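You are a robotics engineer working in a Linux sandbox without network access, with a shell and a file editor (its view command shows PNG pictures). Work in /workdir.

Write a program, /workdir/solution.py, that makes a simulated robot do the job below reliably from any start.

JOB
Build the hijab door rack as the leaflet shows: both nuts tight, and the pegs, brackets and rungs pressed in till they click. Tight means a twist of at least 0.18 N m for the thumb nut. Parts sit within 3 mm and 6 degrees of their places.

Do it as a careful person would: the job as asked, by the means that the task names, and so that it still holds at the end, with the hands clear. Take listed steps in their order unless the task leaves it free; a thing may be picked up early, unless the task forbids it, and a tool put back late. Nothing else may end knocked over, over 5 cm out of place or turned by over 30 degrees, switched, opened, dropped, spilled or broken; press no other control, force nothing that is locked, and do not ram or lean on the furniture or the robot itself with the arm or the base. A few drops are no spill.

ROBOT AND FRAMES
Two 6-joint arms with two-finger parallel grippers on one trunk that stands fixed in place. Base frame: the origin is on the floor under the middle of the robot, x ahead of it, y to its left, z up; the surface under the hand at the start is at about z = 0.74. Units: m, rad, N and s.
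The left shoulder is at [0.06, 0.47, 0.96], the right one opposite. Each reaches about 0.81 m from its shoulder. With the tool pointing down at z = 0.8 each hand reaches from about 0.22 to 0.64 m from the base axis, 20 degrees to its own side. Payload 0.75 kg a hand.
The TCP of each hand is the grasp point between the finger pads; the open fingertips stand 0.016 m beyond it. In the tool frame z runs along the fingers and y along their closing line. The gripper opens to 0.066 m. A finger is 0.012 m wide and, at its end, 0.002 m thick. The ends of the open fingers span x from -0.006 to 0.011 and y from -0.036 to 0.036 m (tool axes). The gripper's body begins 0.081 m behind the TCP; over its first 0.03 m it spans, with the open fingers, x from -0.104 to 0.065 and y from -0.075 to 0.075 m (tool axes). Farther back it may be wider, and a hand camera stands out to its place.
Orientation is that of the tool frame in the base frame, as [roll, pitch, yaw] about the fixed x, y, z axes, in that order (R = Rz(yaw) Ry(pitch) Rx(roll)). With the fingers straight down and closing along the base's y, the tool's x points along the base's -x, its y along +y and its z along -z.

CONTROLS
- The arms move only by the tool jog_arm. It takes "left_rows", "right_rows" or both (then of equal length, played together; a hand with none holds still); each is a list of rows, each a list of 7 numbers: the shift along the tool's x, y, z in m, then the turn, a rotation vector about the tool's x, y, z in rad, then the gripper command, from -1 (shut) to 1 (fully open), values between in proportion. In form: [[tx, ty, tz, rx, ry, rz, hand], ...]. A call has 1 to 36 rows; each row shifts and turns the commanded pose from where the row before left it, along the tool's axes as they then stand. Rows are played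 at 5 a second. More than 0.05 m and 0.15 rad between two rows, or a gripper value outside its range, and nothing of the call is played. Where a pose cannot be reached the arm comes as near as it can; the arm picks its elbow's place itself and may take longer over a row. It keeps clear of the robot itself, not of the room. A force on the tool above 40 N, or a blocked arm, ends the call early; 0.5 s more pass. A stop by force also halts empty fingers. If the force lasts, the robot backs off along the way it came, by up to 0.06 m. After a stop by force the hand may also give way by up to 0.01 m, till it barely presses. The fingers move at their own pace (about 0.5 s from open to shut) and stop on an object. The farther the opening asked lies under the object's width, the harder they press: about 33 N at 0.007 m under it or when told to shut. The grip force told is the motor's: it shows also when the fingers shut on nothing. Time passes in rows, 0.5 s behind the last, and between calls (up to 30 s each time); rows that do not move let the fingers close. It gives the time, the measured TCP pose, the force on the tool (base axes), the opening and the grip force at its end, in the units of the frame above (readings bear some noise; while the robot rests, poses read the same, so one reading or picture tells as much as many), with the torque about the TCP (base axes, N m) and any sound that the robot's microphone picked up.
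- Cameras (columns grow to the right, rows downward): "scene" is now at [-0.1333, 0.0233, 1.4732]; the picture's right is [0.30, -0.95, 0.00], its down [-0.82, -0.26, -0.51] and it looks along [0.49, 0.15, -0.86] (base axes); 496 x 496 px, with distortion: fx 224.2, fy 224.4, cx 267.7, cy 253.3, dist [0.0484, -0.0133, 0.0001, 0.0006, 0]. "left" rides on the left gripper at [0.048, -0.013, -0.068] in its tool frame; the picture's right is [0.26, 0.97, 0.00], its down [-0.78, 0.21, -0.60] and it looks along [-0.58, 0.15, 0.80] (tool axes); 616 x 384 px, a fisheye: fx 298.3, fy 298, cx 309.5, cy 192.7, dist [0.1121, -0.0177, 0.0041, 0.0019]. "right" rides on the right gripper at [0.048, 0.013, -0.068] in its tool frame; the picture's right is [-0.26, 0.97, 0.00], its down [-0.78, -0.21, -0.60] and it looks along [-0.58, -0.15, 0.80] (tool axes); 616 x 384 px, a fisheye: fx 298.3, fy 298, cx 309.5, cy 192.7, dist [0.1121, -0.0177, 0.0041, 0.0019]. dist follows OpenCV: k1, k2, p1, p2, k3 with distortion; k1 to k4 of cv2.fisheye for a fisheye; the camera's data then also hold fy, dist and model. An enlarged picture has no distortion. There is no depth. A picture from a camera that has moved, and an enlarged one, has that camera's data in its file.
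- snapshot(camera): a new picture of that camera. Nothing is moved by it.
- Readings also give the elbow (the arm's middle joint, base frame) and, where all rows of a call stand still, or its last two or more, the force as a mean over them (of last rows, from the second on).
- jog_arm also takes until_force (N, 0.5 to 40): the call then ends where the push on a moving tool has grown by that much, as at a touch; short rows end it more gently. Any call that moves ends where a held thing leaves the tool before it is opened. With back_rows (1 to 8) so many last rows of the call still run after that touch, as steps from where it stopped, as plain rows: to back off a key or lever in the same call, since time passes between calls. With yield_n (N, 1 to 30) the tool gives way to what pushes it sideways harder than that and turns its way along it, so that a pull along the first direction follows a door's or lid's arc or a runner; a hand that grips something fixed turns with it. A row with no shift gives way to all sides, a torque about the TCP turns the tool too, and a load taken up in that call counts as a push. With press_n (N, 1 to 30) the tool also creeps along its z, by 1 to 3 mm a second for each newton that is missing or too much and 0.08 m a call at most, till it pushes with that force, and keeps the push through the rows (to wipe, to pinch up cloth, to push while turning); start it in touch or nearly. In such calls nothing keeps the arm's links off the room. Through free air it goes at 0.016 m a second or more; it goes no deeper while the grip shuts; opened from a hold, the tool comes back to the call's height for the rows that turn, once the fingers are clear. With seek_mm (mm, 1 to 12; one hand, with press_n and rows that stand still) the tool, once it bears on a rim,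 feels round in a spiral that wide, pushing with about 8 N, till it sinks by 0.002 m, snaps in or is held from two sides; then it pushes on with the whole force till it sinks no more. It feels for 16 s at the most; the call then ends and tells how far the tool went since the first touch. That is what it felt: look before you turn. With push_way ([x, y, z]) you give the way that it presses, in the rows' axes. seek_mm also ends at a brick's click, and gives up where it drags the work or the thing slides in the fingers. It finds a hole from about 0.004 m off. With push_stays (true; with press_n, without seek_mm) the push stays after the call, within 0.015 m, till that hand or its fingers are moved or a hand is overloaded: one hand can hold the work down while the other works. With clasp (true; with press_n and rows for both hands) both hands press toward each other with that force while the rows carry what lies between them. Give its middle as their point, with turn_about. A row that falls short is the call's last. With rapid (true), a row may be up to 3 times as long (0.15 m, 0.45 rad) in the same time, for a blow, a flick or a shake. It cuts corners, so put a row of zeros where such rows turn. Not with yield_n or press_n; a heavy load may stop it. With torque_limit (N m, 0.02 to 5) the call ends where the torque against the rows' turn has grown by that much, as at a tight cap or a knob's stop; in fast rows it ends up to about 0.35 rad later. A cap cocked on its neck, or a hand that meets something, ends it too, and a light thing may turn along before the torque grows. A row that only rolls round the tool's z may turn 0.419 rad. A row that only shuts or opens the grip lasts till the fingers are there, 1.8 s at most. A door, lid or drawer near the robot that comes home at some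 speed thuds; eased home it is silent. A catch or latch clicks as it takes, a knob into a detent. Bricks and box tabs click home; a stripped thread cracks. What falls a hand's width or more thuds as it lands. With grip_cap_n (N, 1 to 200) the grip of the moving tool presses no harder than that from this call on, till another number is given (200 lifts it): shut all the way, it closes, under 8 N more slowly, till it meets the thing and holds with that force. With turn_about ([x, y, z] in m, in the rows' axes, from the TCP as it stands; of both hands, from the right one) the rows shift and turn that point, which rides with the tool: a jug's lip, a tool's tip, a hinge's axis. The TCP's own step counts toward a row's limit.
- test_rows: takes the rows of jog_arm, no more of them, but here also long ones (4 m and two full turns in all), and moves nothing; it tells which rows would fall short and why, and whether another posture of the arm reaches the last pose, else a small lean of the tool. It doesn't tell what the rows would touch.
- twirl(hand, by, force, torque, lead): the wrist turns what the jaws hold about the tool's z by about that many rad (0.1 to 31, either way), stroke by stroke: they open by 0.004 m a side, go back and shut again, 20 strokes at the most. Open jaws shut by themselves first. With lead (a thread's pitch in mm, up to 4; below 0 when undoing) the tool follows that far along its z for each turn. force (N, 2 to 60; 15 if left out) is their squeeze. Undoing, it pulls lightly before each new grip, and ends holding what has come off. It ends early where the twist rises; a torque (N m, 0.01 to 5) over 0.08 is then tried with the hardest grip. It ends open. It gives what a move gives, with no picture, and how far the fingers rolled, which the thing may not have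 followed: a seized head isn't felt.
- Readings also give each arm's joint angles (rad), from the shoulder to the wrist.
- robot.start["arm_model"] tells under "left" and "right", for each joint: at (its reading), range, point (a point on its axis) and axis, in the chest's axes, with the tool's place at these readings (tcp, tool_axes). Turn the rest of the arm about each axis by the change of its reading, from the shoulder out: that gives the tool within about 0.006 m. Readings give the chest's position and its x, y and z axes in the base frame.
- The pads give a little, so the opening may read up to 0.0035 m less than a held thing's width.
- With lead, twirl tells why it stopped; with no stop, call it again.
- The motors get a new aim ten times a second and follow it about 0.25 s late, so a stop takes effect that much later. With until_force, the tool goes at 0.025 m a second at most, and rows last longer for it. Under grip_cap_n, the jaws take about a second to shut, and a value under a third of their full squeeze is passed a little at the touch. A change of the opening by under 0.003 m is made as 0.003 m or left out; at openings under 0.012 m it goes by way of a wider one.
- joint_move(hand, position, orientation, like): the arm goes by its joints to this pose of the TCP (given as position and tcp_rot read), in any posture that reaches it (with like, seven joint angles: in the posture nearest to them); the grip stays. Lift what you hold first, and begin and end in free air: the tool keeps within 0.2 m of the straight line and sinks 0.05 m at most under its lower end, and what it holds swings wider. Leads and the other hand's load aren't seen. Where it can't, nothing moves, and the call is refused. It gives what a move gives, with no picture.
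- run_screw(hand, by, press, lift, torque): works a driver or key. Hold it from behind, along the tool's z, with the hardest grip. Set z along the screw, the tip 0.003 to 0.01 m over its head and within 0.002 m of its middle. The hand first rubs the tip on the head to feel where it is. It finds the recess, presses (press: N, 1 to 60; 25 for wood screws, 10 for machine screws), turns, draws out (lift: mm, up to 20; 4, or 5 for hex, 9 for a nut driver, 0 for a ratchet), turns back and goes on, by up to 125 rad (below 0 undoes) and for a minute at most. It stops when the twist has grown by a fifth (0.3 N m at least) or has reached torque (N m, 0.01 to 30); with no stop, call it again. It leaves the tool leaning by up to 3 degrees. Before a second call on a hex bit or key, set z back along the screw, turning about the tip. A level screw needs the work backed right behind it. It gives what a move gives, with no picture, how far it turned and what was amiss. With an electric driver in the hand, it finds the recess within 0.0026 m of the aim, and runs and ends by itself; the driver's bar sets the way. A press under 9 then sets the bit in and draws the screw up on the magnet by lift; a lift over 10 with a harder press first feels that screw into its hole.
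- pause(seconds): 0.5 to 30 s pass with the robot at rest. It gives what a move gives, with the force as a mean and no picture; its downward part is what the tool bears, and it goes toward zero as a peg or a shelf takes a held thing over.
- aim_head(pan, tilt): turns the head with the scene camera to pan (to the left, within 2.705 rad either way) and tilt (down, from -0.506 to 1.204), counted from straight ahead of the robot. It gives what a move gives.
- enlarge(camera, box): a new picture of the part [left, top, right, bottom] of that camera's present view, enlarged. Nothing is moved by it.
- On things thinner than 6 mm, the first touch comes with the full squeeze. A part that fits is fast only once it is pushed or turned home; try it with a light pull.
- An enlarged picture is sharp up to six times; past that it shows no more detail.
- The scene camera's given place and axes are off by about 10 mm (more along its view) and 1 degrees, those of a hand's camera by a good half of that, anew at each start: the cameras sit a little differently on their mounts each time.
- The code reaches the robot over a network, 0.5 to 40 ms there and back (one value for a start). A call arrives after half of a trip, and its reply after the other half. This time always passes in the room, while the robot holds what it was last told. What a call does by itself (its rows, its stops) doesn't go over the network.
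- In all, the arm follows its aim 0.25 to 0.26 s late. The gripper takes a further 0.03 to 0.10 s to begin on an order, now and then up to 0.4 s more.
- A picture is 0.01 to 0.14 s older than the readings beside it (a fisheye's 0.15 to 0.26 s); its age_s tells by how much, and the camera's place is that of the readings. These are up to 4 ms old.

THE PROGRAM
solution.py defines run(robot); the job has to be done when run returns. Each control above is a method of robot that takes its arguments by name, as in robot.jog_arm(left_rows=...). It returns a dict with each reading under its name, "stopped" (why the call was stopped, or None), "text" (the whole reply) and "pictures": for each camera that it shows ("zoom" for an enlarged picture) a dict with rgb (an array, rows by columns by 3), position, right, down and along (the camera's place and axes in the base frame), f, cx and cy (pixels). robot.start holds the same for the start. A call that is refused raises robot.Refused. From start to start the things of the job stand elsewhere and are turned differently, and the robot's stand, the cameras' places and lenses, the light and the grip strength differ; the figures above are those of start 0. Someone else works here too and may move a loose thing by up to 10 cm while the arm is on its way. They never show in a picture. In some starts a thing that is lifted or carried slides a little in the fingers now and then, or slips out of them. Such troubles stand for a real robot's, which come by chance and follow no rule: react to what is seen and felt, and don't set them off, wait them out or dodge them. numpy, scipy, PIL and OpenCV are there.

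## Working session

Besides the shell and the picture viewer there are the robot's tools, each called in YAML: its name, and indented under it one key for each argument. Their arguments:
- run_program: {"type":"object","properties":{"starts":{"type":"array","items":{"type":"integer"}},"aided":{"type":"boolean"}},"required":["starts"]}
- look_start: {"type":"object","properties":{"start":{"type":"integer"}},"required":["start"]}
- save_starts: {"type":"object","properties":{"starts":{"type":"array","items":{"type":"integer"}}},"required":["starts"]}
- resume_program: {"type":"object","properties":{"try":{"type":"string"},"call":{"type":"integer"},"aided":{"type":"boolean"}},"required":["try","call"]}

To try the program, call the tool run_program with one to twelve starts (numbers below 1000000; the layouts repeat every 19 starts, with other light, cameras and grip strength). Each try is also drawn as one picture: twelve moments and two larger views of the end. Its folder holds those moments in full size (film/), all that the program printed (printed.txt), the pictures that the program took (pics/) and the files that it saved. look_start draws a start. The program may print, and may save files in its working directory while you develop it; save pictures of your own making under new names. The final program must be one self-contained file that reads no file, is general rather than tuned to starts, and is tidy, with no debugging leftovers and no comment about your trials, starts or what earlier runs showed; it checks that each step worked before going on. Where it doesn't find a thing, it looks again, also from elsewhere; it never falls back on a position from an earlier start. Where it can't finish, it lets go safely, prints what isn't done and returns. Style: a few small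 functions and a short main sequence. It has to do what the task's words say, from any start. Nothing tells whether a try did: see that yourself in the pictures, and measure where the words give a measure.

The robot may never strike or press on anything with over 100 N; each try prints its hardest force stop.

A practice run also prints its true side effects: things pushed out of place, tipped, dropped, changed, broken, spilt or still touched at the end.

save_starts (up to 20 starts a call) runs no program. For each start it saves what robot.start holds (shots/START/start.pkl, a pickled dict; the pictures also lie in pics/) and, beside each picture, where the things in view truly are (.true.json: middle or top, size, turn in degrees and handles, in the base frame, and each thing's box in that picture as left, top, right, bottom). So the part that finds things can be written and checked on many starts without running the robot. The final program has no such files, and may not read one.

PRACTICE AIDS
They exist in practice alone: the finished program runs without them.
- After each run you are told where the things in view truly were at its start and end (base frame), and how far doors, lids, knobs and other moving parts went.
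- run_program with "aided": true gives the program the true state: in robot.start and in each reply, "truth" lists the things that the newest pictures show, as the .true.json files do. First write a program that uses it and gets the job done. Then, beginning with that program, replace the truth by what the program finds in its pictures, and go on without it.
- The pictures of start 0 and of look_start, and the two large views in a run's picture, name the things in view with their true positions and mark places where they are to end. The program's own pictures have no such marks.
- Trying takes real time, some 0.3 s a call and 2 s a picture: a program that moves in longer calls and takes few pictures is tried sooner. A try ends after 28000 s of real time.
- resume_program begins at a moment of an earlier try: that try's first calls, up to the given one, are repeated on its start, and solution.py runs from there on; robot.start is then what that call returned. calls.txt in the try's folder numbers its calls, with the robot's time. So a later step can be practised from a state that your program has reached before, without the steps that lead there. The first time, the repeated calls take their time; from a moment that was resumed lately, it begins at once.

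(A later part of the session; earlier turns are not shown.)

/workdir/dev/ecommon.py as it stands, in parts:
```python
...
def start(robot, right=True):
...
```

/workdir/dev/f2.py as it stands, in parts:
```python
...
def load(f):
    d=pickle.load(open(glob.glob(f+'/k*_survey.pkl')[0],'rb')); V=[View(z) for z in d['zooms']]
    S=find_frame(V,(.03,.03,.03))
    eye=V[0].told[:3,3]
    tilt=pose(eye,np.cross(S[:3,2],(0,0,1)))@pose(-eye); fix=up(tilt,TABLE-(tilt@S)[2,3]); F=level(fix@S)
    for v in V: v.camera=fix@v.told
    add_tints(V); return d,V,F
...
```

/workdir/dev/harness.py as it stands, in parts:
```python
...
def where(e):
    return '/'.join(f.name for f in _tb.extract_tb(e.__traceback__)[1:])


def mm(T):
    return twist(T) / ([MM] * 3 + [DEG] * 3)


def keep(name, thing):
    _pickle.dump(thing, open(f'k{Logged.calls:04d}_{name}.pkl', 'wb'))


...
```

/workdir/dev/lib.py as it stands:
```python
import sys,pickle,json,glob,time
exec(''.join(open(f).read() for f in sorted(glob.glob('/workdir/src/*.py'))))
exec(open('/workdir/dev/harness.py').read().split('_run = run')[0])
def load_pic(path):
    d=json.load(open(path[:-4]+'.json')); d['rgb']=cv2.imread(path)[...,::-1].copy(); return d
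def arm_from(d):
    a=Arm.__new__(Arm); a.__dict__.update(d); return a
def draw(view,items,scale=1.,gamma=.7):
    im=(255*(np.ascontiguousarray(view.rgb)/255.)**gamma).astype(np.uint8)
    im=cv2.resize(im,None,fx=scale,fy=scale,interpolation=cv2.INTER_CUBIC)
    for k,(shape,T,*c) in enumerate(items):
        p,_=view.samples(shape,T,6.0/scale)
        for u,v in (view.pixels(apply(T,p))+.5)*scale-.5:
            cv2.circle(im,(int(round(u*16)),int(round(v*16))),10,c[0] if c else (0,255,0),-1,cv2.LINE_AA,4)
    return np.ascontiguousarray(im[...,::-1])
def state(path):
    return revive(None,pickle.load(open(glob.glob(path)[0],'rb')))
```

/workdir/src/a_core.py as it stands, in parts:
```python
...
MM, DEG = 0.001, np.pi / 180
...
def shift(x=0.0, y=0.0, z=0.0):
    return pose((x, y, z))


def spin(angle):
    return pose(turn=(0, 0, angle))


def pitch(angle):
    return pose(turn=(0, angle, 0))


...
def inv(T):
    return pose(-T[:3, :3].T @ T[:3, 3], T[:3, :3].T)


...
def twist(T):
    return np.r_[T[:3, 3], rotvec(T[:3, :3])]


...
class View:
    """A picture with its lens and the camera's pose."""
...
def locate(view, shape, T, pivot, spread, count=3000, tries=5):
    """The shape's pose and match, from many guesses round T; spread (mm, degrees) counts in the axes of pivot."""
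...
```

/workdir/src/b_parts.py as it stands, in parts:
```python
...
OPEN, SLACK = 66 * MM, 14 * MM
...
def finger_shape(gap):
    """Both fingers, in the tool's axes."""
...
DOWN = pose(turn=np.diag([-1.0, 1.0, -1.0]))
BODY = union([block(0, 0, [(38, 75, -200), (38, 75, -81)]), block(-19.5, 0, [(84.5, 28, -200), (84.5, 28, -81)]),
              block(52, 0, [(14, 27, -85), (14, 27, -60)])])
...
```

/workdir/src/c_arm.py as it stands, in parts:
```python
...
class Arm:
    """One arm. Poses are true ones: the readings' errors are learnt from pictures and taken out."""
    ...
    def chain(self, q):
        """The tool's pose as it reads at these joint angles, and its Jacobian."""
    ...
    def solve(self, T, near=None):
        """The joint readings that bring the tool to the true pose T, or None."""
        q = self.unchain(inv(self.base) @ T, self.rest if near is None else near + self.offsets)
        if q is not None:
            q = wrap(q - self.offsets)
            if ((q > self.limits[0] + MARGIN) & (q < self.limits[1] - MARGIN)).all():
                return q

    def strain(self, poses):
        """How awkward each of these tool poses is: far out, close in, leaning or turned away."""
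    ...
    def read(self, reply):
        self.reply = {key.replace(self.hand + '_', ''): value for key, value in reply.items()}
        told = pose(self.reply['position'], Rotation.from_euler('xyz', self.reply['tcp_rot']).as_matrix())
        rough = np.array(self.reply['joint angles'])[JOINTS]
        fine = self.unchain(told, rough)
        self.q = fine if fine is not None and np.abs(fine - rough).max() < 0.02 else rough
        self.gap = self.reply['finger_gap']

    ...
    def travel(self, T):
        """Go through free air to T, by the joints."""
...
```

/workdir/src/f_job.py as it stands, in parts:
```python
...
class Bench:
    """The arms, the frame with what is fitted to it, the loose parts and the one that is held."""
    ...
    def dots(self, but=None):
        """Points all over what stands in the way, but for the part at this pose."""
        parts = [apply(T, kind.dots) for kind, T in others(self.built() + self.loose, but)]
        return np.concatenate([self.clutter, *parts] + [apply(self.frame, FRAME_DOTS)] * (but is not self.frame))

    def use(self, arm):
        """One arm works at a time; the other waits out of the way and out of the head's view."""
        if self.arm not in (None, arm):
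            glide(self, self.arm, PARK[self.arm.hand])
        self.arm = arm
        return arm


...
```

```bash
cd /workdir && cat > dev/t_mount.py <<'EOF'
exec(open('/workdir/dev/lib.py').read())
import os
from multiprocessing import Pool
files={}
for d in sorted(glob.glob('/workdir/runs/03[68]_start*'))+sorted(glob.glob('/workdir/shots/*')):
    n=int(d.split('start')[-1].split('/')[-1]); files[n]=d
st=pickle.load(open('/workdir/shots/0/start.pkl','rb'))
class R: start=st
MOUNT={h:Arm(R,h).mount for h in('left','right')}
def job(a):
    n,h=a
    pic=load_pic(f'{files[n]}/pics/000_{h}.png') if os.path.exists(f'{files[n]}/pics/000_{h}.png') else pickle.load(open(files[n]+'/start.pkl','rb'))['pictures'][h]
    out=[]
    for sp,count,tries in (([7,6,8,.6,.6,.6],20000,12),([7,6,8,.6,.6,.6],40000,30)):
        t=time.process_time()
        T,m=locate(View(pic,MOUNT[h]),finger_shape(0.0661),np.eye(4),np.eye(4),sp,count,tries)
        out.append((m,mm(T),time.process_time()-t))
    return n,h,out
with Pool(2) as p:
    for n,h,out in p.imap(job,[(n,h) for n in sorted(files) for h in('left','right')]):
        d=np.abs(out[0][1]-out[1][1]).max()
        if n in(44,55) or d>.3 or out[1][0]<.76 or np.abs(out[1][1][:3]).max()>12: print(n,h,'%.2f %.2f'%(out[0][0],out[1][0]),out[1][1],'diff %.2f'%d,'%.1fs %.1fs'%(out[0][2],out[1][2]))
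EOF
nproc; time python3 dev/t_mount.py
```

```text
2
2 left 0.87 0.87 [ 1.9   0.82 12.06  0.09  0.21  0.09] diff 0.00 0.5s 0.9s
11 left 0.75 0.75 [0.01 0.61 3.12 0.21 0.22 0.13] diff 0.00 0.5s 1.0s
26 left 0.78 0.78 [-7.94  0.76 12.34 -0.26 -0.11 -0.17] diff 0.01 0.5s 1.1s
44 left 0.82 0.82 [-6.12  0.88 13.26 -0.08 -0.28  0.19] diff 0.01 0.4s 0.9s
44 right 0.85 0.85 [12.08  0.84 -9.03  0.33  0.36  0.14] diff 0.00 0.6s 1.1s
54 left 0.83 0.83 [-2.38  4.27 14.57 -0.38  0.44  0.34] diff 0.00 0.4s 0.9s
55 left 0.88 0.88 [-6.96 -2.99 10.4  -0.11 -0.28  0.54] diff 0.01 0.5s 1.0s
55 right 0.87 0.87 [-2.03 -1.73  8.08  0.66  0.    0.22] diff 0.00 0.4s 0.9s
real	1m11.044s
user	1m58.585s
sys	0m18.294s
```

```bash
cd /workdir && for f in runs/03[68]*/notes.txt; do echo -n "$(echo $f | cut -c6-16) "; grep learn $f | awk 'NR==6||NR==12' | sed 's/.*res//' | tr '\n' ' '; echo; done; for s in 53 55; do echo == $s; grep -v locate runs/038_start$s/notes.txt | grep -E 'TROUBLE|DONE|TRY|in\?|EXAM' | cut -c1-150 | head -50; done
```

```text
036_start20  [0.17 0.33 0.16 0.45 0.23 0.19]  [0.17 0.31 0.47 0.3  0.2  0.21] 
036_start22  [0.22 0.21 0.07 0.17 0.22 0.16]  [0.27 0.2  0.24 0.17 0.23 0.12] 
036_start23  [0.28 0.25 0.1  0.24 0.22 0.16]  [0.3  0.19 0.45 0.22 0.21 0.15] 
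036_start25  [0.18 0.28 0.14 0.35 0.07 0.27]  [0.15 0.29 0.49 0.21 0.22 0.2 ] 
036_start26  [0.25 0.28 0.15 0.29 0.36 0.17]  [0.18 0.17 0.58 0.22 0.3  0.21] 
036_start27  [0.18 0.36 0.16 0.13 0.17 0.22]  [0.26 0.27 0.53 0.35 0.33 0.43] 
036_start30  [0.17 0.2  0.1  0.31 0.2  0.19]  [0.3  0.37 0.27 0.12 0.15 0.27] 
036_start32  [0.24 0.47 0.12 0.28 0.16 0.35]  [0.21 0.23 0.31 0.22 0.26 0.32] 
036_start34  [0.13 0.31 0.05 0.36 0.24 0.14]  [0.26 0.21 0.52 0.18 0.25 0.23] 
036_start35  [0.21 0.22 0.07 0.24 0.35 0.19]  [0.17 0.27 0.28 0.22 0.22 0.16] 
036_start36  [0.06 0.36 0.2  0.32 0.27 0.13]  [0.21 0.12 0.34 0.22 0.21 0.13] 
036_start37  [0.35 0.34 0.16 0.32 0.24 0.19]  [0.24 0.37 0.34 0.29 0.21 0.25] 
038_start39  [0.22 0.3  0.17 0.24 0.27 0.21]  [0.31 0.45 0.56 0.22 0.38 0.31] 
038_start40  [0.23 0.22 0.1  0.26 0.31 0.23]  [0.27 0.3  0.29 0.3  0.04 0.2 ] 
038_start41  [0.14 0.34 0.16 0.3  0.23 0.12]  [0.27 0.23 0.33 0.25 0.11 0.14] 
038_start42  [0.22 0.14 0.19 0.27 0.23 0.14]  [0.19 0.2  0.5  0.22 0.27 0.25] 
038_start43  [0.11 0.22 0.13 0.16 0.26 0.19]  [0.32 0.32 0.34 0.19 0.16 0.21] 
038_start44  [3.34 2.89 1.57 0.33 0.61 0.5 ] 
038_start45  [0.16 0.33 0.09 0.25 0.19 0.18]  [0.13 0.17 0.47 0.2  0.21 0.26] 
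038_start51  [0.11 0.2  0.11 0.21 0.25 0.13]  [0.25 0.2  0.38 0.2  0.26 0.17] 
038_start53  [0.14 0.22 0.1  0.25 0.2  0.16]  [0.35 0.42 0.45 0.23 0.25 0.23] 
038_start54  [0.11 0.21 0.16 0.17 0.23 0.22]  [0.3  0.35 0.43 0.27 0.22 0.34] 
038_start55  [1.22 0.39 0.29 0.4  0.65 0.12]  [0.31 0.25 0.46 0.26 0.3  0.21] 
038_start56  [0.18 0.22 0.12 0.32 0.21 0.22]  [0.27 0.27 0.63 0.18 0.38 0.18] 
== 53
[112] TRY plate 0 1.73
[114]   in? [-0.37 -0.33  2.17]
[119] DONE 0 plate 162.60
[149] TRY plate 0 2.86
[151]   in? [0.65 0.22 2.97]
[156] DONE 1 plate 207.50
[159] TROUBLE the nut is not where it was install/fetch/take
[182] EXAMINED nut 0.90 [230.9  398.81 743.33] [ 0.01 -0.    1.  ]
[217] TRY nut 0 23.99
[240] TRY nut 1 15.81
[269] TRY nut 2 19.67
[302] TRY nut 3 13.25
[319] TRY nut 4 14.63
[336] TRY nut 5 13.43
[359] TRY nut 6 14.66
[376] TRY nut 7 14.04
[393] TRY nut 8 13.94
[415] TRY nut 9 12.88
[416] TROUBLE the nut does not go in install/insert
[466] TRY nut 0 5.44
[468]   in? [0.43 0.15 5.61]
[470] TROUBLE the hand cannot get at the frame install/screw_down/hold_frame/must
[485] TROUBLE the hand cannot get at the frame install/screw_down/hold_frame/must
[500] TROUBLE the hand cannot get at the frame install/screw_down/hold_frame/must
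[515] TROUBLE the hand cannot get at the frame install/screw_down/hold_frame/must
[530] TROUBLE the hand cannot get at the frame install/screw_down/hold_frame/must
[545] TROUBLE the hand cannot get at the frame install/screw_down/hold_frame/must
== 55
[100] TRY plate 0 5.43
[102]   in? [-0.06 -0.48  5.83]
[107] DONE 0 plate 158.20
[152] TRY plate 0 7.81
[154]   in? [0.33 0.45 8.2 ]
[159] DONE 1 plate 214.70
[179] TRY nut 0 5.24
[181]   in? [0.42 0.29 5.94]
[183] TROUBLE the hand cannot get at the frame install/screw_down/hold_frame/must
[198] TROUBLE the hand cannot get at the frame install/screw_down/hold_frame/must
[213] TROUBLE the hand cannot get at the frame install/screw_down/hold_frame/must
[228] TROUBLE the hand cannot get at the frame install/screw_down/hold_frame/must
[243] TROUBLE the hand cannot get at the frame install/screw_down/hold_frame/must
[258] TROUBLE the hand cannot get at the frame install/screw_down/hold_frame/must
[273] TROUBLE the hand cannot get at the frame install/screw_down/hold_frame/must
[288] TROUBLE the hand cannot get at the frame install/screw_down/hold_frame/must
```

```bash
cd /workdir && awk -F'[][]' '$2>=156 && $2<=470' runs/038_start53/notes.txt | grep -v -E 'locate|part ' | cut -c1-170 | head -120; ls runs/038_start53 | grep -E 'v0(2|3|4)' | tr '\n' ' '
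```

```text
[156] lies plate 0.93 [ 0.54 -0.16  0.78 -0.2   0.04  0.13]
[156] DONE 1 plate 207.50
[156] FETCH nut left 0.40 [0.29 0.38 0.74] [0.45 0.33 0.76] 10.00
[159] TROUBLE the nut is not where it was install/fetch/take
[174] frame found 0.73 [340.6  174.49 740.05   0.02  -0.05 -88.63]
[179] frame found 0.74 [340.61 174.49 740.05   0.02  -0.04 -88.63]
[180]   >> jog_arm None ["left hand out of reach, approached as far as the arm can: row 17 (row 17: the arm would meet the robot's body; short by 0.007 m and 0.017 rad)"]
[182] EXAMINED nut 0.90 [230.9  398.81 743.33] [ 0.01 -0.    1.  ]
[182] FETCH nut left 1.02 [0.26 0.46 0.74] [0.45 0.33 0.76] 10.00
[191]   land 3.81 [ 0.6   0.74 -4.81]
[193] gripped 26.30 27.18 [-0.78  0.84 -0.9   0.82 -0.48 -3.07]
[197] held nut 0.84 [ 0.3   0.25 -0.27 -0.11 -0.29  0.18]
[203]   land 1.11 [ 1.43 -0.78 -2.11]
[210]   land 1.08 [ 0.29 -0.07 -5.08]
[212]   feel 11.59 [-4.96 -0.19 13.12]
[214]   feel 15.69 [-4.26 -0.92 16.15]
[216]   feel 17.32 [-2.21  0.24 19.46]
[217] TRY nut 0 23.99
[221] held nut 0.88 [ 0.09  0.   -0.12 -0.09  0.25 -0.27]
[227]   land 3.24 [-2.01 -0.26 -4.24]
[233]   land 1.79 [ 0.51 -0.25 -2.79]
[235]   feel 10.96 [-0.97 -0.12 12.06]
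[237]   feel 13.12 [-1.39 -1.61 13.41]
[239]   feel 14.12 [-1.29 -2.54 14.45]
[240] TRY nut 1 15.81
[244] held nut 0.90 [ 0.01  0.02  0.01 -0.25  0.15 -0.14]
[250]   land 2.08 [ 1.41 -0.54 -3.08]
[256]   land 2.64 [-0.39 -1.13 -3.64]
[262]   land 2.95 [-0.38  0.17 -3.95]
[264]   feel 11.50 [-3.44 -0.62 12.45]
[266]   feel 14.06 [-2.63 -3.34 14.26]
[268]   feel 15.25 [-3.56 -1.57 15.79]
[269] TRY nut 2 19.67
[273] held nut 0.89 [ 0.04  0.03 -0.06  0.09  0.1  -0.48]
[278]   land 3.49 [ 0.74 -0.64 -1.49]
[284]   land 3.41 [-1.32  0.51 -4.41]
[289]   land 3.88 [ 2.43 -1.1  -1.88]
[295]   land 0.57 [ 0.37 -0.77 -1.57]
[297]   feel 11.47 [-0.76  0.45 11.92]
[299]   feel 12.15 [-0.82  1.48 12.58]
[301]   feel 12.54 [-0.17  2.71 12.64]
[302] TRY nut 3 13.25
[306] held nut 0.88 [-0.13 -0.    0.15 -0.12 -0.19  0.23]
[312]   land 2.08 [-0.27  0.64 -3.08]
[314]   feel 11.18 [-0.01 -0.58 11.11]
[316]   feel 11.55 [-2.82 -2.34 12.25]
[318]   feel 11.59 [-2.43 -1.29 13.12]
[319] TRY nut 4 14.63
[323] held nut 0.90 [ 0.11 -0.04 -0.12  0.32  0.21 -0.36]
[329]   land 3.09 [-0.28 -0.41 -4.09]
[331]   feel 10.49 [-1.79  0.03 10.82]
[333]   feel 11.87 [-3.08 -0.64 12.13]
[335]   feel 11.83 [-2.59 -0.25 12.04]
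[336] TRY nut 5 13.43
[340] held nut 0.89 [-0.02  0.04  0.02 -0.11 -0.05 -0.3 ]
[346]   land 2.17 [ 1.92 -0.95 -3.17]
[352]   land 2.92 [-0.06  0.29 -3.92]
[354]   feel 11.04 [-3.87  0.4  11.94]
[356]   feel 13.51 [-2.87 -0.89 13.7 ]
[358]   feel 13.99 [-3.88 -1.89 14.33]
[359] TRY nut 6 14.66
[363] held nut 0.89 [-0.01  0.02 -0.01 -0.07 -0.09 -0.57]
[369]   land 2.59 [ 0.1   0.03 -3.59]
[371]   feel 11.63 [-2.23 -0.32 12.63]
[373]   feel 12.86 [-1.41 -1.88 13.06]
[375]   feel 13.05 [-1.27 -1.28 13.66]
[376] TRY nut 7 14.04
[380] held nut 0.90 [-0.04 -0.04  0.03  0.29 -0.13  0.25]
[386]   land 2.55 [ 0.21 -0.61 -3.55]
[388]   feel 11.15 [-2.71  0.42 11.77]
[390]   feel 12.22 [-2.93 -0.33 12.42]
[392]   feel 12.61 [-4.27  1.69 13.03]
[393] TRY nut 8 13.94
[397] held nut 0.88 [-0.09  0.    0.12  0.14 -0.08  0.01]
[402]   land 3.93 [ 1.9  -1.31 -1.93]
[408]   land 3.57 [-0.09 -0.33 -4.57]
[410]   feel 10.45 [-1.31 -0.33 10.91]
[412]   feel 12.02 [-4.48 -0.97 12.26]
[414]   feel 12.47 [-3.18 -1.53 12.7 ]
[415] TRY nut 9 12.88
[416] TROUBLE the nut does not go in install/insert
[430] frame found 0.72 [337.73 174.25 739.91   0.     0.01 -87.31]
[433] held nut 0.83 [ 0.08 -0.02 -0.08  0.31  0.56 -0.16]
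[437]   land 3.84 [0.07 0.63 1.16]
[439] put down [ 0.17 -0.45  0.24 -0.62  0.51  0.42]
[441] FETCH nut left 1.04 [0.26 0.46 0.74] [0.45 0.33 0.76] 10.00
[448]   land 3.50 [1.55 0.4  1.5 ]
[452]   land 2.69 [ 0.5  -0.55  2.31]
[454] gripped 25.70 27.18 [ 0.87  0.28 -1.05 -0.    0.36 -0.14]
[458] held nut 0.76 [-0.63  0.06 -0.72  0.39  0.07 -3.16]
[462]   land 1.72 [0.74 0.01 3.28]
[464]   feel 11.08 [1.32 0.18 7.11]
[465]   feel 7.11 [1.49 0.49 5.41]
[466] TRY nut 0 5.44
[468] held nut 0.80 [-0.1   0.01  0.16  0.39 -0.13 -2.16]
[468]   in? [0.43 0.15 5.61]
[470] TROUBLE the hand cannot get at the frame install/screw_down/hold_frame/must
v0221_frame.jpg v0221_held.jpg v0244_frame.jpg v0244_held.jpg v0273_frame.jpg v0273_held.jpg v0306_frame.jpg v0306_held.jpg v0323_frame.jpg v0323_held.jpg v0340_frame.jpg v0340_held.jpg v0363_frame.jpg v0363_held.jpg v0380_frame.jpg v0380_held.jpg v0397_frame.jpg v0397_held.jpg v0433_held.jpg v0444_loose.jpg v0458_frame.jpg v0458_held.jpg v0468_frame.jpg v0468_held.jpg 
```

```bash
cd /workdir && grep -h "out of reach" runs/03[3-8]*/notes.txt | cut -c1-260 | head -20; grep -c "out of reach" runs/03[3-8]*/notes.txt | grep -v ':0'; python3 - <<'EOF'
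import pickle,numpy as np
np.set_printoptions(linewidth=200,suppress=True,precision=3)
L=pickle.load(open('/workdir/runs/038_start53/log.pkl','rb'))
for n,name,args,r in L[178:182]:
    if 'left_position' in r: print(n,name,r['left_position'],r['left_tcp_rot'],r['left_joint angles'],r['left_elbow'])
print(L[179][3]['text'][:900])
EOF
```

```text
[180]   >> jog_arm None ["left hand out of reach, approached as far as the arm can: row 17 (row 17: the arm would meet the robot's body; short by 0.007 m and 0.017 rad)"]
runs/038_start53/notes.txt:1
180 jog_arm [0.2144, 0.4044, 0.8215] [3.124, 0.024, 2.649] [0.421, -0.232, 0.0, 2.756, -0.028, 0.592, -0.049] [0.05, 0.4749, 1.2659]
181 pause [0.2141, 0.4045, 0.8213] [3.124, 0.024, 2.649] [0.421, -0.232, 0.0, 2.758, -0.028, 0.592, -0.049] [0.0499, 0.4739, 1.2661]
time_s: 242.0
left_position: [0.2144, 0.4044, 0.8215]
left_tcp_rot: [3.124, 0.024, 2.649]
left_contact_force: [-0.4, 0.4, 2.0]
left_ft_torque: [-0.01, 0.04, 0.02]
left_finger_gap: 0.0659
left_grip_force: 0.1
left_joint angles: [0.421, -0.232, 0.0, 2.756, -0.028, 0.592, -0.049]
left_elbow: [0.05, 0.4749, 1.2659]
left hand out of reach, approached as far as the arm can: row 17 (row 17: the arm would meet the robot's body; short by 0.007 m and 0.017 rad)
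right_position: [0.2989, -0.4241, 1.0477]
right_tcp_rot: [-3.115, -0.007, 3.134]
right_contact_force: [0.2, -0.1, -0.2]
right_ft_torque: [0.0, 0.05, 0.03]
right_finger_gap: 0.0661
right_grip_force: 0.1
right_joint angles: [0.209, -0.372, 0.0, 1.988, -0.024, 1.539, 0.216]
right_elbow: [0.0079, -0.481, 1.2611]
left joints allow a turn about the tool's z of: [0.0, -0.698]
chest position: [0.0001, -0.0001, 0.9602]
chest axes: [[1.0, 0.0, 0.0], 
```

```bash
cd /workdir && cat dev/ed.py build.py && cat > dev/e41.py <<'EOF'


def _run(robot):
    bench = Bench(robot)
    arm = bench.left
    arm.travel(shift(0.33, 0.42, 0.86) @ DOWN)
    here, rng, out = arm.chain(arm.lead)[0], np.random.default_rng(1), []
    while len(out) < 700:
        x, y, z = rng.uniform((0.17, 0.2, 0.745), (0.3, 0.62, 0.87))
        T = shift(x, y, z) @ spin(rng.uniform(-2, 2)) @ pitch(rng.uniform(-35, 45) * DEG) @ DOWN
        q = arm.solve(T)
        if q is None or q[4] < 0.3 or arm.strain(T[None])[0] > 14:
            continue
        reply = robot.robot.test_rows(left_rows=[[*map(float, twist(inv(here) @ T)), 1.0]])
        out.append((T, q, reply['text']))
    keep('tests', out)
    print(out[0][2][:300])
EOF
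python3 build.py dev/e41.py
```

```text
def sub(f,a,b):
    f='/workdir/src/'+f; s=open(f).read(); assert s.count(a)==1,(f,a,s.count(a)); open(f,'w').write(s.replace(a,b))
def between(f,a,b,new):
    f='/workdir/src/'+f; s=open(f).read(); assert s.count(a)==1,(f,a,s.count(a)); i=s.index(a); j=s.index(b,i+1) if b else len(s); open(f,'w').write(s[:i]+new+s[j:])
A,B,C,D,P,J='a_core.py b_parts.py c_arm.py d_find.py e_plan.py f_job.py'.split()
"""python3 build.py [final | exp.py ...]"""
import sys,glob,re
a=sys.argv[1:]
s=''.join(open(f).read() for f in sorted(glob.glob('/workdir/src/*.py')))
if a==['final']:
    s=''.join(l for l in s.splitlines(True) if not l.rstrip().endswith('# DEV'))
else:
    s+=''.join('\n\n'+open(f).read() for f in a)+open('/workdir/dev/harness.py').read()
compile(s,'solution.py','exec')
open('/workdir/solution.py','w').write(s)
```

run_program:
  starts: [0]

```text
start 0: the program ran to its end; ended at 1613 s after 1292 calls; force stops 0; side effects: none; picture: runs/039_start0/film.png
truly, at the start (base frame, m): rack frame middle [0.501, 0.216, 0.755], turned -87.0 degrees; hanging plate middle [0.499, 0.559, 0.755], turned -85.0 degrees; hanging plate middle [0.596, 0.568, 0.755], turned -85.0 degrees; rung bracket middle [0.448, -0.211, 0.761], turned -89.0 degrees; rung bracket middle [0.359, -0.174, 0.761], turned -100.0 degrees; rung bracket middle [0.494, -0.184, 0.761], turned -83.0 degrees; rung bracket middle [0.483, -0.146, 0.761], turned -86.0 degrees; rung bracket middle [0.612, -0.178, 0.761], turned -90.0 degrees; rung bracket middle [0.554, -0.183, 0.761], turned -98.0 degrees; rung middle [0.455, -0.009, 0.759], turned 1.0 degrees; rung middle [0.456, -0.057, 0.759], turned 1.0 degrees; rung middle [0.456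, -0.105, 0.759], turned 1.0 degrees; scarf peg middle [0.379, 0.457, 0.773], turned 82.0 degrees; scarf peg middle [0.432, 0.45, 0.773], turned 82.0 degrees; scarf peg middle [0.486, 0.442, 0.773], turned 82.0 degrees; scarf peg middle [0.539, 0.435, 0.773], turned 82.0 degrees
truly, at the end (base frame, m): rack frame middle [0.383, 0.208, 0.755], turned -90.0 degrees; hanging plate middle [0.51, 0.057, 0.756], turned -91.0 degrees; hanging plate middle [0.511, 0.357, 0.756], turned -90.0 degrees; rung bracket middle [0.287, 0.058, 0.775], turned -89.0 degrees; rung bracket middle [0.417, 0.057, 0.775], turned -90.0 degrees; rung bracket middle [0.289, 0.358, 0.775], turned -90.0 degrees; rung bracket middle [0.352, 0.058, 0.775], turned -91.0 degrees; rung bracket middle [0.419, 0.357, 0.775], turned 90.0 degrees; rung bracket middle [0.354, 0.358, 0.775], turned 89.0 degrees; rung middle [0.418, 0.207, 0.786], turned -90.0 degrees; rung middle [0.353, 0.208, 0.786], turned -90.0 degrees; rung middle [0.288, 0.208, 0.786], turned 90.0 degrees; scarf peg middle [0.488, 0.307, 0.774], turned 59.0 degrees; scarf peg middle [0.488, 0.257, 0.773], turned 60.0 degrees; scarf peg middle [0.488, 0.207, 0.773], turned 61.0 degrees; scarf peg middle [0.488, 0.157, 0.774], turned 37.0 degrees
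```

```bash
cd /workdir && cat dev/sum.sh && bash dev/sum.sh 039; sed -i 's/^def _run(robot)/def run(robot)/' dev/e41.py && python3 build.py dev/e41.py
```

```text
#!/bin/bash
# summary of runs/NNN_*
for d in runs/$1_start*; do echo "== $d $(grep DONE $d/notes.txt | tail -1) tries: $(grep -E 'TRY' $d/notes.txt | awk '{printf "%s%s ", substr($3,1,2), $4}' | tr ' ' '\n' | grep -v 0$ | tr '\n' ' ')"; grep -E "TROUBLE|REFUSED|Traceback" $d/notes.txt | cut -c1-${2:-150} | awk '{k=$0; sub(/^\[[0-9]+\] /,"",k); if (k!=last) print "   " $0; last=k}' | head -${3:-6}; done
== runs/039_start0 [1291] DONE 17 rung 1607.20 tries: 
   [323] TROUBLE the nut is not where it was install/fetch/take
```

run_program:
  starts: [0]

```text
start 0: the program ran to its end; ended at 19 s after 701 calls; force stops 0; side effects: none; picture: runs/040_start0/film.png
truly, at the start (base frame, m): rack frame middle [0.501, 0.216, 0.755], turned -87.0 degrees; hanging plate middle [0.499, 0.559, 0.755], turned -85.0 degrees; hanging plate middle [0.596, 0.568, 0.755], turned -85.0 degrees; rung bracket middle [0.448, -0.211, 0.761], turned -89.0 degrees; rung bracket middle [0.359, -0.174, 0.761], turned -100.0 degrees; rung bracket middle [0.494, -0.184, 0.761], turned -83.0 degrees; rung bracket middle [0.483, -0.146, 0.761], turned -86.0 degrees; rung bracket middle [0.612, -0.178, 0.761], turned -90.0 degrees; rung bracket middle [0.554, -0.183, 0.761], turned -98.0 degrees; rung middle [0.455, -0.009, 0.759], turned 1.0 degrees; rung middle [0.456, -0.057, 0.759], turned 1.0 degrees; rung middle [0.456, -0.105, 0.759], turned 1.0 degrees; scarf peg middle [0.379, 0.457, 0.773], turned 82.0 degrees; scarf peg middle [0.432, 0.45, 0.773], turned 82.0 degrees; scarf peg middle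 [0.486, 0.442, 0.773], turned 82.0 degrees; scarf peg middle [0.539, 0.435, 0.773], turned 82.0 degrees
truly, at the end (base frame, m): rack frame middle [0.501, 0.216, 0.755], turned -87.0 degrees; hanging plate middle [0.499, 0.559, 0.755], turned -85.0 degrees; hanging plate middle [0.596, 0.568, 0.755], turned -85.0 degrees; rung bracket middle [0.448, -0.211, 0.761], turned -89.0 degrees; rung bracket middle [0.359, -0.174, 0.761], turned -100.0 degrees; rung bracket middle [0.494, -0.184, 0.761], turned -83.0 degrees; rung bracket middle [0.483, -0.146, 0.761], turned -86.0 degrees; rung bracket middle [0.612, -0.178, 0.761], turned -90.0 degrees; rung bracket middle [0.554, -0.183, 0.761], turned -98.0 degrees; rung middle [0.455, -0.009, 0.759], turned 1.0 degrees; rung middle [0.456, -0.057, 0.759], turned 1.0 degrees; rung middle [0.456, -0.105, 0.759], turned 1.0 degrees; scarf peg middle [0.379, 0.457, 0.773], turned 82.0 degrees; scarf peg middle [0.432, 0.45, 0.773], turned 82.0 degrees; scarf peg middle [0.486, 0.442, 0.773], turned 82.0 degrees; scarf peg middle [0.539, 0.435, 0.773], turned 82.0 degrees
left hand would fall short: row 1 (row 1: the arm would meet the robot's body; short by 0.008 m and 0.07 rad; no clear posture reaches the last pose from here; it does with the tool turned by [-0.227, 0.14, 0.035] rad about the base axes)
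```

```bash
cd /workdir && cat > /tmp/a.py <<'EOF'
exec(open('/workdir/dev/lib.py').read())
import collections,re
out=pickle.load(open(glob.glob('/workdir/runs/040_start0/k*tests.pkl')[0],'rb'))
print(collections.Counter(re.sub(r'[-0-9.]+','#',t)[:130] for _,_,t in out).most_common(8))
bad=np.array(['body' in t for _,_,t in out]); ok=np.array(['short' not in t for _,_,t in out])
T=np.array([o[0] for o in out]); q=np.array([o[1] for o in out])
st=pickle.load(open('/workdir/shots/0/start.pkl','rb'))
class R: start=st
arm=Arm(R,'left'); print(arm.points, arm.limits)
import matplotlib; matplotlib.use('Agg'); import matplotlib.pyplot as plt
fig,ax=plt.subplots(1,3,figsize=(15,5))
W=T[:,:3,3]-.2*T[:,:3,2]-arm.points[1]; M=T[:,:3,3]-.1*T[:,:3,2]-arm.points[1]
for m,c in((ok,'g'),(bad,'r')):
    ax[0].plot(np.hypot(W[m,0],W[m,1]),W[m,2],c+'.'); ax[1].plot(q[m,2],q[m,4],c+'.'); ax[2].plot(np.hypot(M[m,0],M[m,1]),q[m,5],c+'.')
plt.savefig('/tmp/m.png',dpi=80)
EOF
python3 /tmp/a.py
```

```text
[('every row is in reach', 429), ("left hand would fall short: row # (row #: the arm would meet the robot's body; short by # m and # rad; no clear posture reaches th", 262), ("left hand would fall short: row # (row #: the arm would meet the robot's body; short by # m and # rad; another posture of the arm ", 7), ("left hand would fall short: row # (row #: the arm can't take that pose from this posture; short by # m and # rad; no clear posture", 2)]
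[[0.06 0.47 0.91]
 [0.06 0.47 0.96]
 [0.09 0.45 1.26]
 [0.26 0.34 1.27]
 [0.34 0.28 1.28]
 [0.34 0.29 1.17]] [[-3.05 -1.82  0.03 -3.05 -1.83 -3.05]
 [ 3.05  1.22  3.11  3.05  2.2   3.05]]Traceback (most recent call last):
  File "/tmp/a.py", line 10, in <module>
    import matplotlib; matplotlib.use('Agg'); import matplotlib.pyplot as plt
    ^^^^^^^^^^^^^^^^^
ModuleNotFoundError: No module named 'matplotlib'
```

View /tmp/m.png

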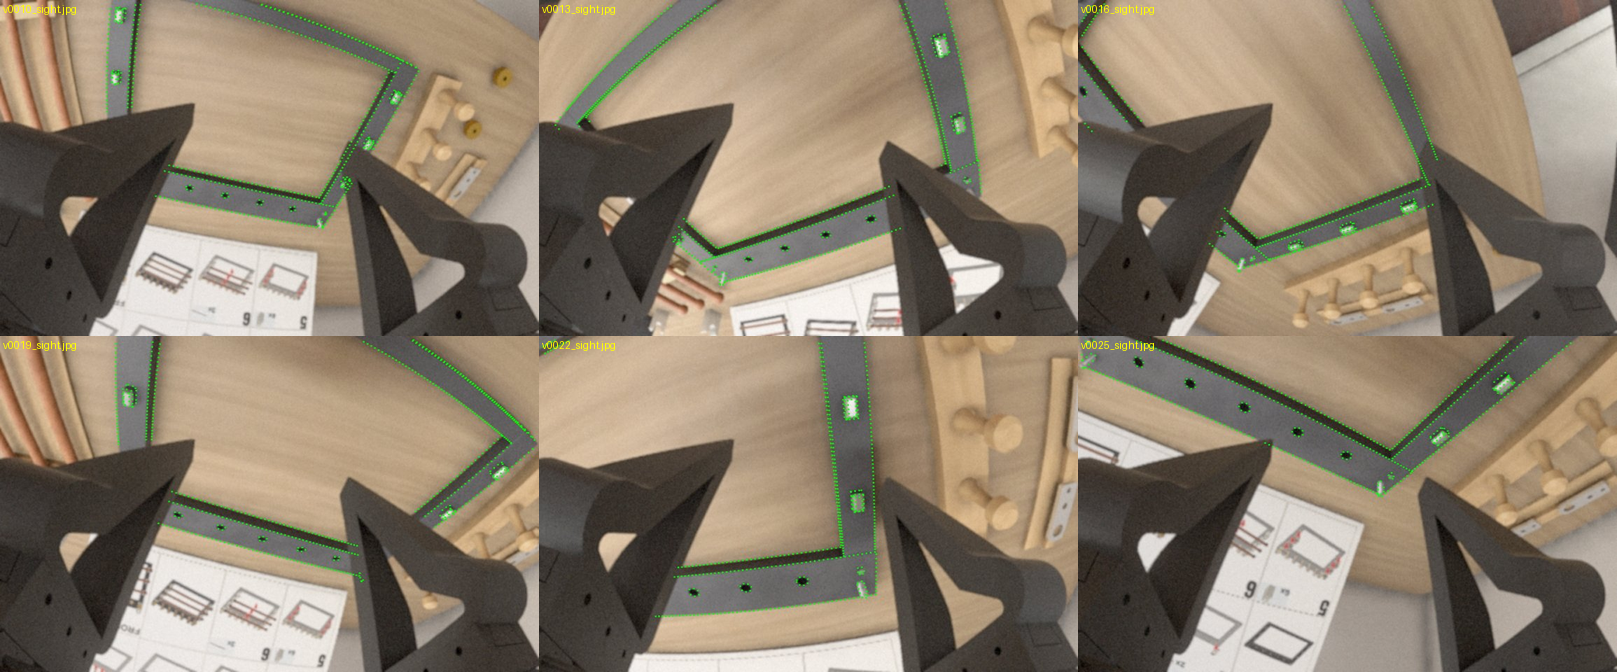

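```bash
cd /workdir && cat > /tmp/a.py <<'EOF'
exec(open('/workdir/dev/lib.py').read())
out=pickle.load(open(glob.glob('/workdir/runs/040_start0/k*tests.pkl')[0],'rb'))
bad=np.array(['short' in t for _,_,t in out])
T=np.array([o[0] for o in out]); q=np.array([o[1] for o in out])
def best(f):
    o=np.argsort(f); b=bad[o]; err=np.r_[0,np.cumsum(~b)]+b.sum()-np.r_[0,np.cumsum(b)]
    i=err.argmin(); return err[i], f[o][min(i,len(f)-1)], f[bad].max(), (f[~bad]<f[bad].max()).sum()
P=np.stack(np.meshgrid(np.arange(-.12,.1,.02),[0],np.arange(-.24,0.01,.02)),-1).reshape(-1,3)
res=[]
for p in P:
    w=T[:,:3,3]+T[:,:3,:3]@p
    for name,f in(('axis',np.hypot(w[:,0]-.06,w[:,1]-.47)),('x',w[:,0]),('sph',np.linalg.norm(w-(.06,.47,.9),axis=1)),('trunk',np.hypot(w[:,0],w[:,1]))):
        res.append((*best(f),name,p))
for r in sorted(res,key=lambda r:r[0])[:6]: print(r)
for r in sorted(res,key=lambda r:r[3])[:6]: print(r)
print('q2',best(-q[:,2]))
W=T[:,:3,3]-.2*T[:,:3,2]
im=np.full((600,1500,3),255,np.uint8)
for w,t,b,qq in zip(W,T,bad,q):
    c=(0,0,255) if b else (0,160,0); m=t[:3,3]-.12*t[:3,2]
    cv2.circle(im,(int(w[0]*1200)+20,int((.68-w[1])*1100)),3,c,-1)
    cv2.circle(im,(int(m[0]*1200)+500,int((.68-m[1])*1100)),3,c,-1)
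    cv2.circle(im,(int(np.hypot(m[0]-.06,m[1]-.47)*1500)+1000,int((1.05-m[2])*2500)),3,c,-1)
cv2.imwrite('/tmp/m.png',im)
EOF
python3 /tmp/a.py
```

```text
(np.int64(64), np.float64(0.23346768194761788), np.float64(0.2746469311380923), np.int64(249), 'x', array([-0.02,  0.  , -0.02]))
(np.int64(69), np.float64(0.23597360875905485), np.float64(0.2656609550590712), np.int64(186), 'x', array([-0.02,  0.  , -0.04]))
(np.int64(71), np.float64(0.23321987816706305), np.float64(0.2836329072171134), np.int64(299), 'x', array([-0.02,  0.  , -0.  ]))
(np.int64(71), np.float64(0.2296379558790722), np.float64(0.2516790080317973), np.int64(151), 'x', array([ 0.  ,  0.  , -0.06]))
(np.int64(71), np.float64(0.2278574577879856), np.float64(0.25406177128133933), np.int64(173), 'x', array([ 0.  ,  0.  , -0.04]))
(np.int64(77), np.float64(0.2418183306857329), np.float64(0.25833597274136433), np.int64(140), 'x', array([-0.02,  0.  , -0.06]))
(np.int64(88), np.float64(0.23402155466257635), np.float64(0.256618709663683), np.int64(121), 'x', array([-0.02,  0.  , -0.08]))
(np.int64(80), np.float64(0.2333519496884253), np.float64(0.2492962447822553), np.int64(133), 'x', array([ 0.  ,  0.  , -0.08]))
(np.int64(77), np.float64(0.2418183306857329), np.float64(0.25833597274136433), np.int64(140), 'x', array([-0.02,  0.  , -0.06]))
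(np.int64(109), np.float64(0.23775062993231305), np.float64(0.2676197240929588), np.int64(144), 'x', array([-0.04,  0.  , -0.08]))
(np.int64(71), np.float64(0.2296379558790722), np.float64(0.2516790080317973), np.int64(151), 'x', array([ 0.  ,  0.  , -0.06]))
(np.int64(93), np.float64(0.2276657492243409), np.float64(0.2557172286026692), np.int64(155), 'x', array([ 0. ,  0. , -0.1]))
q2 (np.int64(162), np.float64(-2.6520243801389682), np.float64(-1.9179036814845265), np.int64(420))
```

View /tmp/m.png

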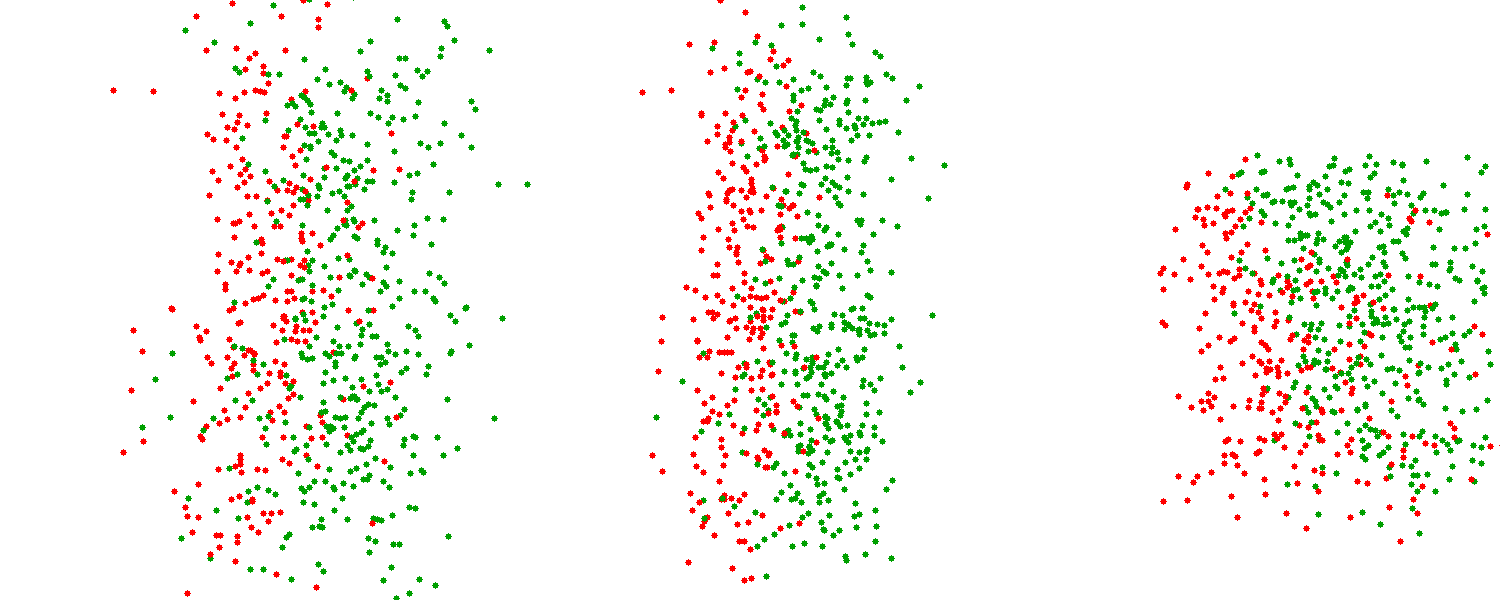

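```bash
cd /workdir && cat > /tmp/a.py <<'EOF'
exec(open('/workdir/dev/lib.py').read())
out=pickle.load(open(glob.glob('/workdir/runs/040_start0/k*tests.pkl')[0],'rb'))
bad=np.array(['short' in t for _,_,t in out])
T=np.array([o[0] for o in out]); q=np.array([o[1] for o in out])
def best(f):
    o=np.argsort(f); b=bad[o]; err=np.r_[0,np.cumsum(~b)]+b.sum()-np.r_[0,np.cumsum(b)]
    i=err.argmin(); return err[i], f[o][min(i,len(f)-1)], np.sort(f[bad])[-3:], (f[~bad]<f[bad].max()).sum()
for name,D in(('body+f',np.r_[BODY.dots(.01),finger_shape(OPEN).dots()]),('corners',np.concatenate([s.corners for s in BODY.solids+finger_shape(OPEN).solids]))):
  W=T[:,None,:3,3]+np.einsum('nij,kj->nki',T[:,:3,:3],D)
  for Z in(.85,.88,.9,.92,.94,.96,1.,1.2):
    f=np.hypot(np.maximum(W[...,0]-.1,0),np.maximum(W[...,2]-Z,0)).min(1)+.1
    print(name,Z,best(f))
# logistic with few points
from scipy.optimize import differential_evolution as de
def feat(x):
    P=np.array([[x[0],x[1],x[2]],[x[0],-x[1],x[2]],[x[3],x[4],x[5]],[x[3],-x[4],x[5]]])
    W=T[:,None,:3,3]+np.einsum('nij,kj->nki',T[:,:3,:3],P)
    return np.hypot(np.maximum(W[...,0]-.1,0),np.maximum(W[...,2]-x[6],0)).min(1)+.1
r=de(lambda x:np.logaddexp(0,(feat(x)-x[7])/.003*np.where(bad,1,-1)).sum(),[(-.12,.1),(0,.1),(-.2,.02)]*2+[(.8,1.1),(.12,.25)],seed=1,maxiter=150)
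np.set_printoptions(precision=3); print(r.x,best(feat(r.x)))
EOF
python3 /tmp/a.py
```

```text
body+f 0.85 (np.int64(43), np.float64(0.16286727593439473), array([0.17, 0.17, 0.17]), np.int64(64))
body+f 0.88 (np.int64(67), np.float64(0.15984467826853468), array([0.17, 0.17, 0.17]), np.int64(117))
body+f 0.9 (np.int64(78), np.float64(0.15032453896154643), array([0.17, 0.17, 0.17]), np.int64(131))
body+f 0.92 (np.int64(91), np.float64(0.14987812527741662), array([0.17, 0.17, 0.17]), np.int64(136))
body+f 0.94 (np.int64(99), np.float64(0.1506073360151459), array([0.17, 0.17, 0.17]), np.int64(146))
body+f 0.96 (np.int64(106), np.float64(0.14280334748595053), array([0.17, 0.17, 0.17]), np.int64(148))
body+f 1.0 (np.int64(108), np.float64(0.1500168279615518), array([0.17, 0.17, 0.17]), np.int64(153))
body+f 1.2 (np.int64(108), np.float64(0.1500168279615518), array([0.17, 0.17, 0.17]), np.int64(155))
corners 0.85 (np.int64(45), np.float64(0.1606637663438875), array([0.17, 0.17, 0.17]), np.int64(78))
corners 0.88 (np.int64(64), np.float64(0.1512219693320881), array([0.17, 0.17, 0.17]), np.int64(118))
corners 0.9 (np.int64(78), np.float64(0.14872973270478357), array([0.17, 0.17, 0.17]), np.int64(128))
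corners 0.92 (np.int64(88), np.float64(0.1516458269193144), array([0.17, 0.17, 0.17]), np.int64(132))
corners 0.94 (np.int64(91), np.float64(0.15092424956785888), array([0.17, 0.17, 0.17]), np.int64(140))
corners 0.96 (np.int64(96), np.float64(0.15075757722597638), array([0.17, 0.17, 0.17]), np.int64(143))
corners 1.0 (np.int64(106), np.float64(0.15107159812104606), array([0.17, 0.17, 0.17]), np.int64(152))
corners 1.2 (np.int64(107), np.float64(0.15107159812104606), array([0.17, 0.17, 0.17]), np.int64(154))
[ 0.004  0.023 -0.032  0.006  0.043 -0.096  0.812  0.212] (np.int64(24), np.float64(0.21260906231204843), array([0.22 , 0.223, 0.23 ]), np.int64(106))
```

```bash
cd /workdir && cat > /tmp/a.py <<'EOF'
exec(open('/workdir/dev/lib.py').read())
out=pickle.load(open(glob.glob('/workdir/runs/040_start0/k*tests.pkl')[0],'rb'))
bad=np.array(['short' in t for _,_,t in out])
T=np.array([o[0] for o in out]); q=np.array([o[1] for o in out])
D=np.concatenate([s.corners for s in BODY.solids+finger_shape(OPEN).solids])
W=T[:,None,:3,3]+np.einsum('nij,kj->nki',T[:,:3,:3],D)
np.set_printoptions(precision=3)
for Z in(.8,.83,.85,.87):
  for k in (.3,.5,.7,1):
    f=(W[...,0]+k*np.maximum(W[...,2]-Z,0)).min(1)
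    s=np.sort(f[bad]); print(Z,k,s[-5:],[(f[~bad]<v).sum() for v in (s[-1],s[-3],s[-10])])
EOF
python3 /tmp/a.py
```

```text
0.8 0.3 [0.175 0.176 0.176 0.176 0.177] [np.int64(57), np.int64(55), np.int64(40)]
0.8 0.5 [0.187 0.187 0.189 0.189 0.191] [np.int64(68), np.int64(58), np.int64(34)]
0.8 0.7 [0.198 0.199 0.202 0.202 0.203] [np.int64(88), np.int64(82), np.int64(44)]
0.8 1 [0.218 0.218 0.218 0.219 0.221] [np.int64(153), np.int64(134), np.int64(71)]
0.83 0.3 [0.169 0.169 0.169 0.171 0.171] [np.int64(62), np.int64(59), np.int64(43)]
0.83 0.5 [0.172 0.172 0.174 0.174 0.176] [np.int64(58), np.int64(47), np.int64(28)]
0.83 0.7 [0.18  0.181 0.181 0.182 0.182] [np.int64(67), np.int64(61), np.int64(37)]
0.83 1 [0.188 0.188 0.188 0.191 0.191] [np.int64(89), np.int64(69), np.int64(51)]
0.85 0.3 [0.166 0.166 0.169 0.171 0.171] [np.int64(91), np.int64(83), np.int64(55)]
0.85 0.5 [0.166 0.167 0.169 0.171 0.171] [np.int64(67), np.int64(59), np.int64(38)]
0.85 0.7 [0.169 0.169 0.169 0.171 0.171] [np.int64(58), np.int64(48), np.int64(34)]
0.85 1 [0.172 0.172 0.172 0.173 0.174] [np.int64(59), np.int64(53), np.int64(44)]
0.87 0.3 [0.166 0.166 0.169 0.17  0.171] [np.int64(110), np.int64(104), np.int64(68)]
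0.87 0.5 [0.166 0.166 0.169 0.171 0.171] [np.int64(94), np.int64(83), np.int64(52)]
0.87 0.7 [0.166 0.166 0.169 0.171 0.171] [np.int64(80), np.int64(74), np.int64(43)]
0.87 1 [0.166 0.166 0.169 0.171 0.171] [np.int64(71), np.int64(65), np.int64(40)]
```

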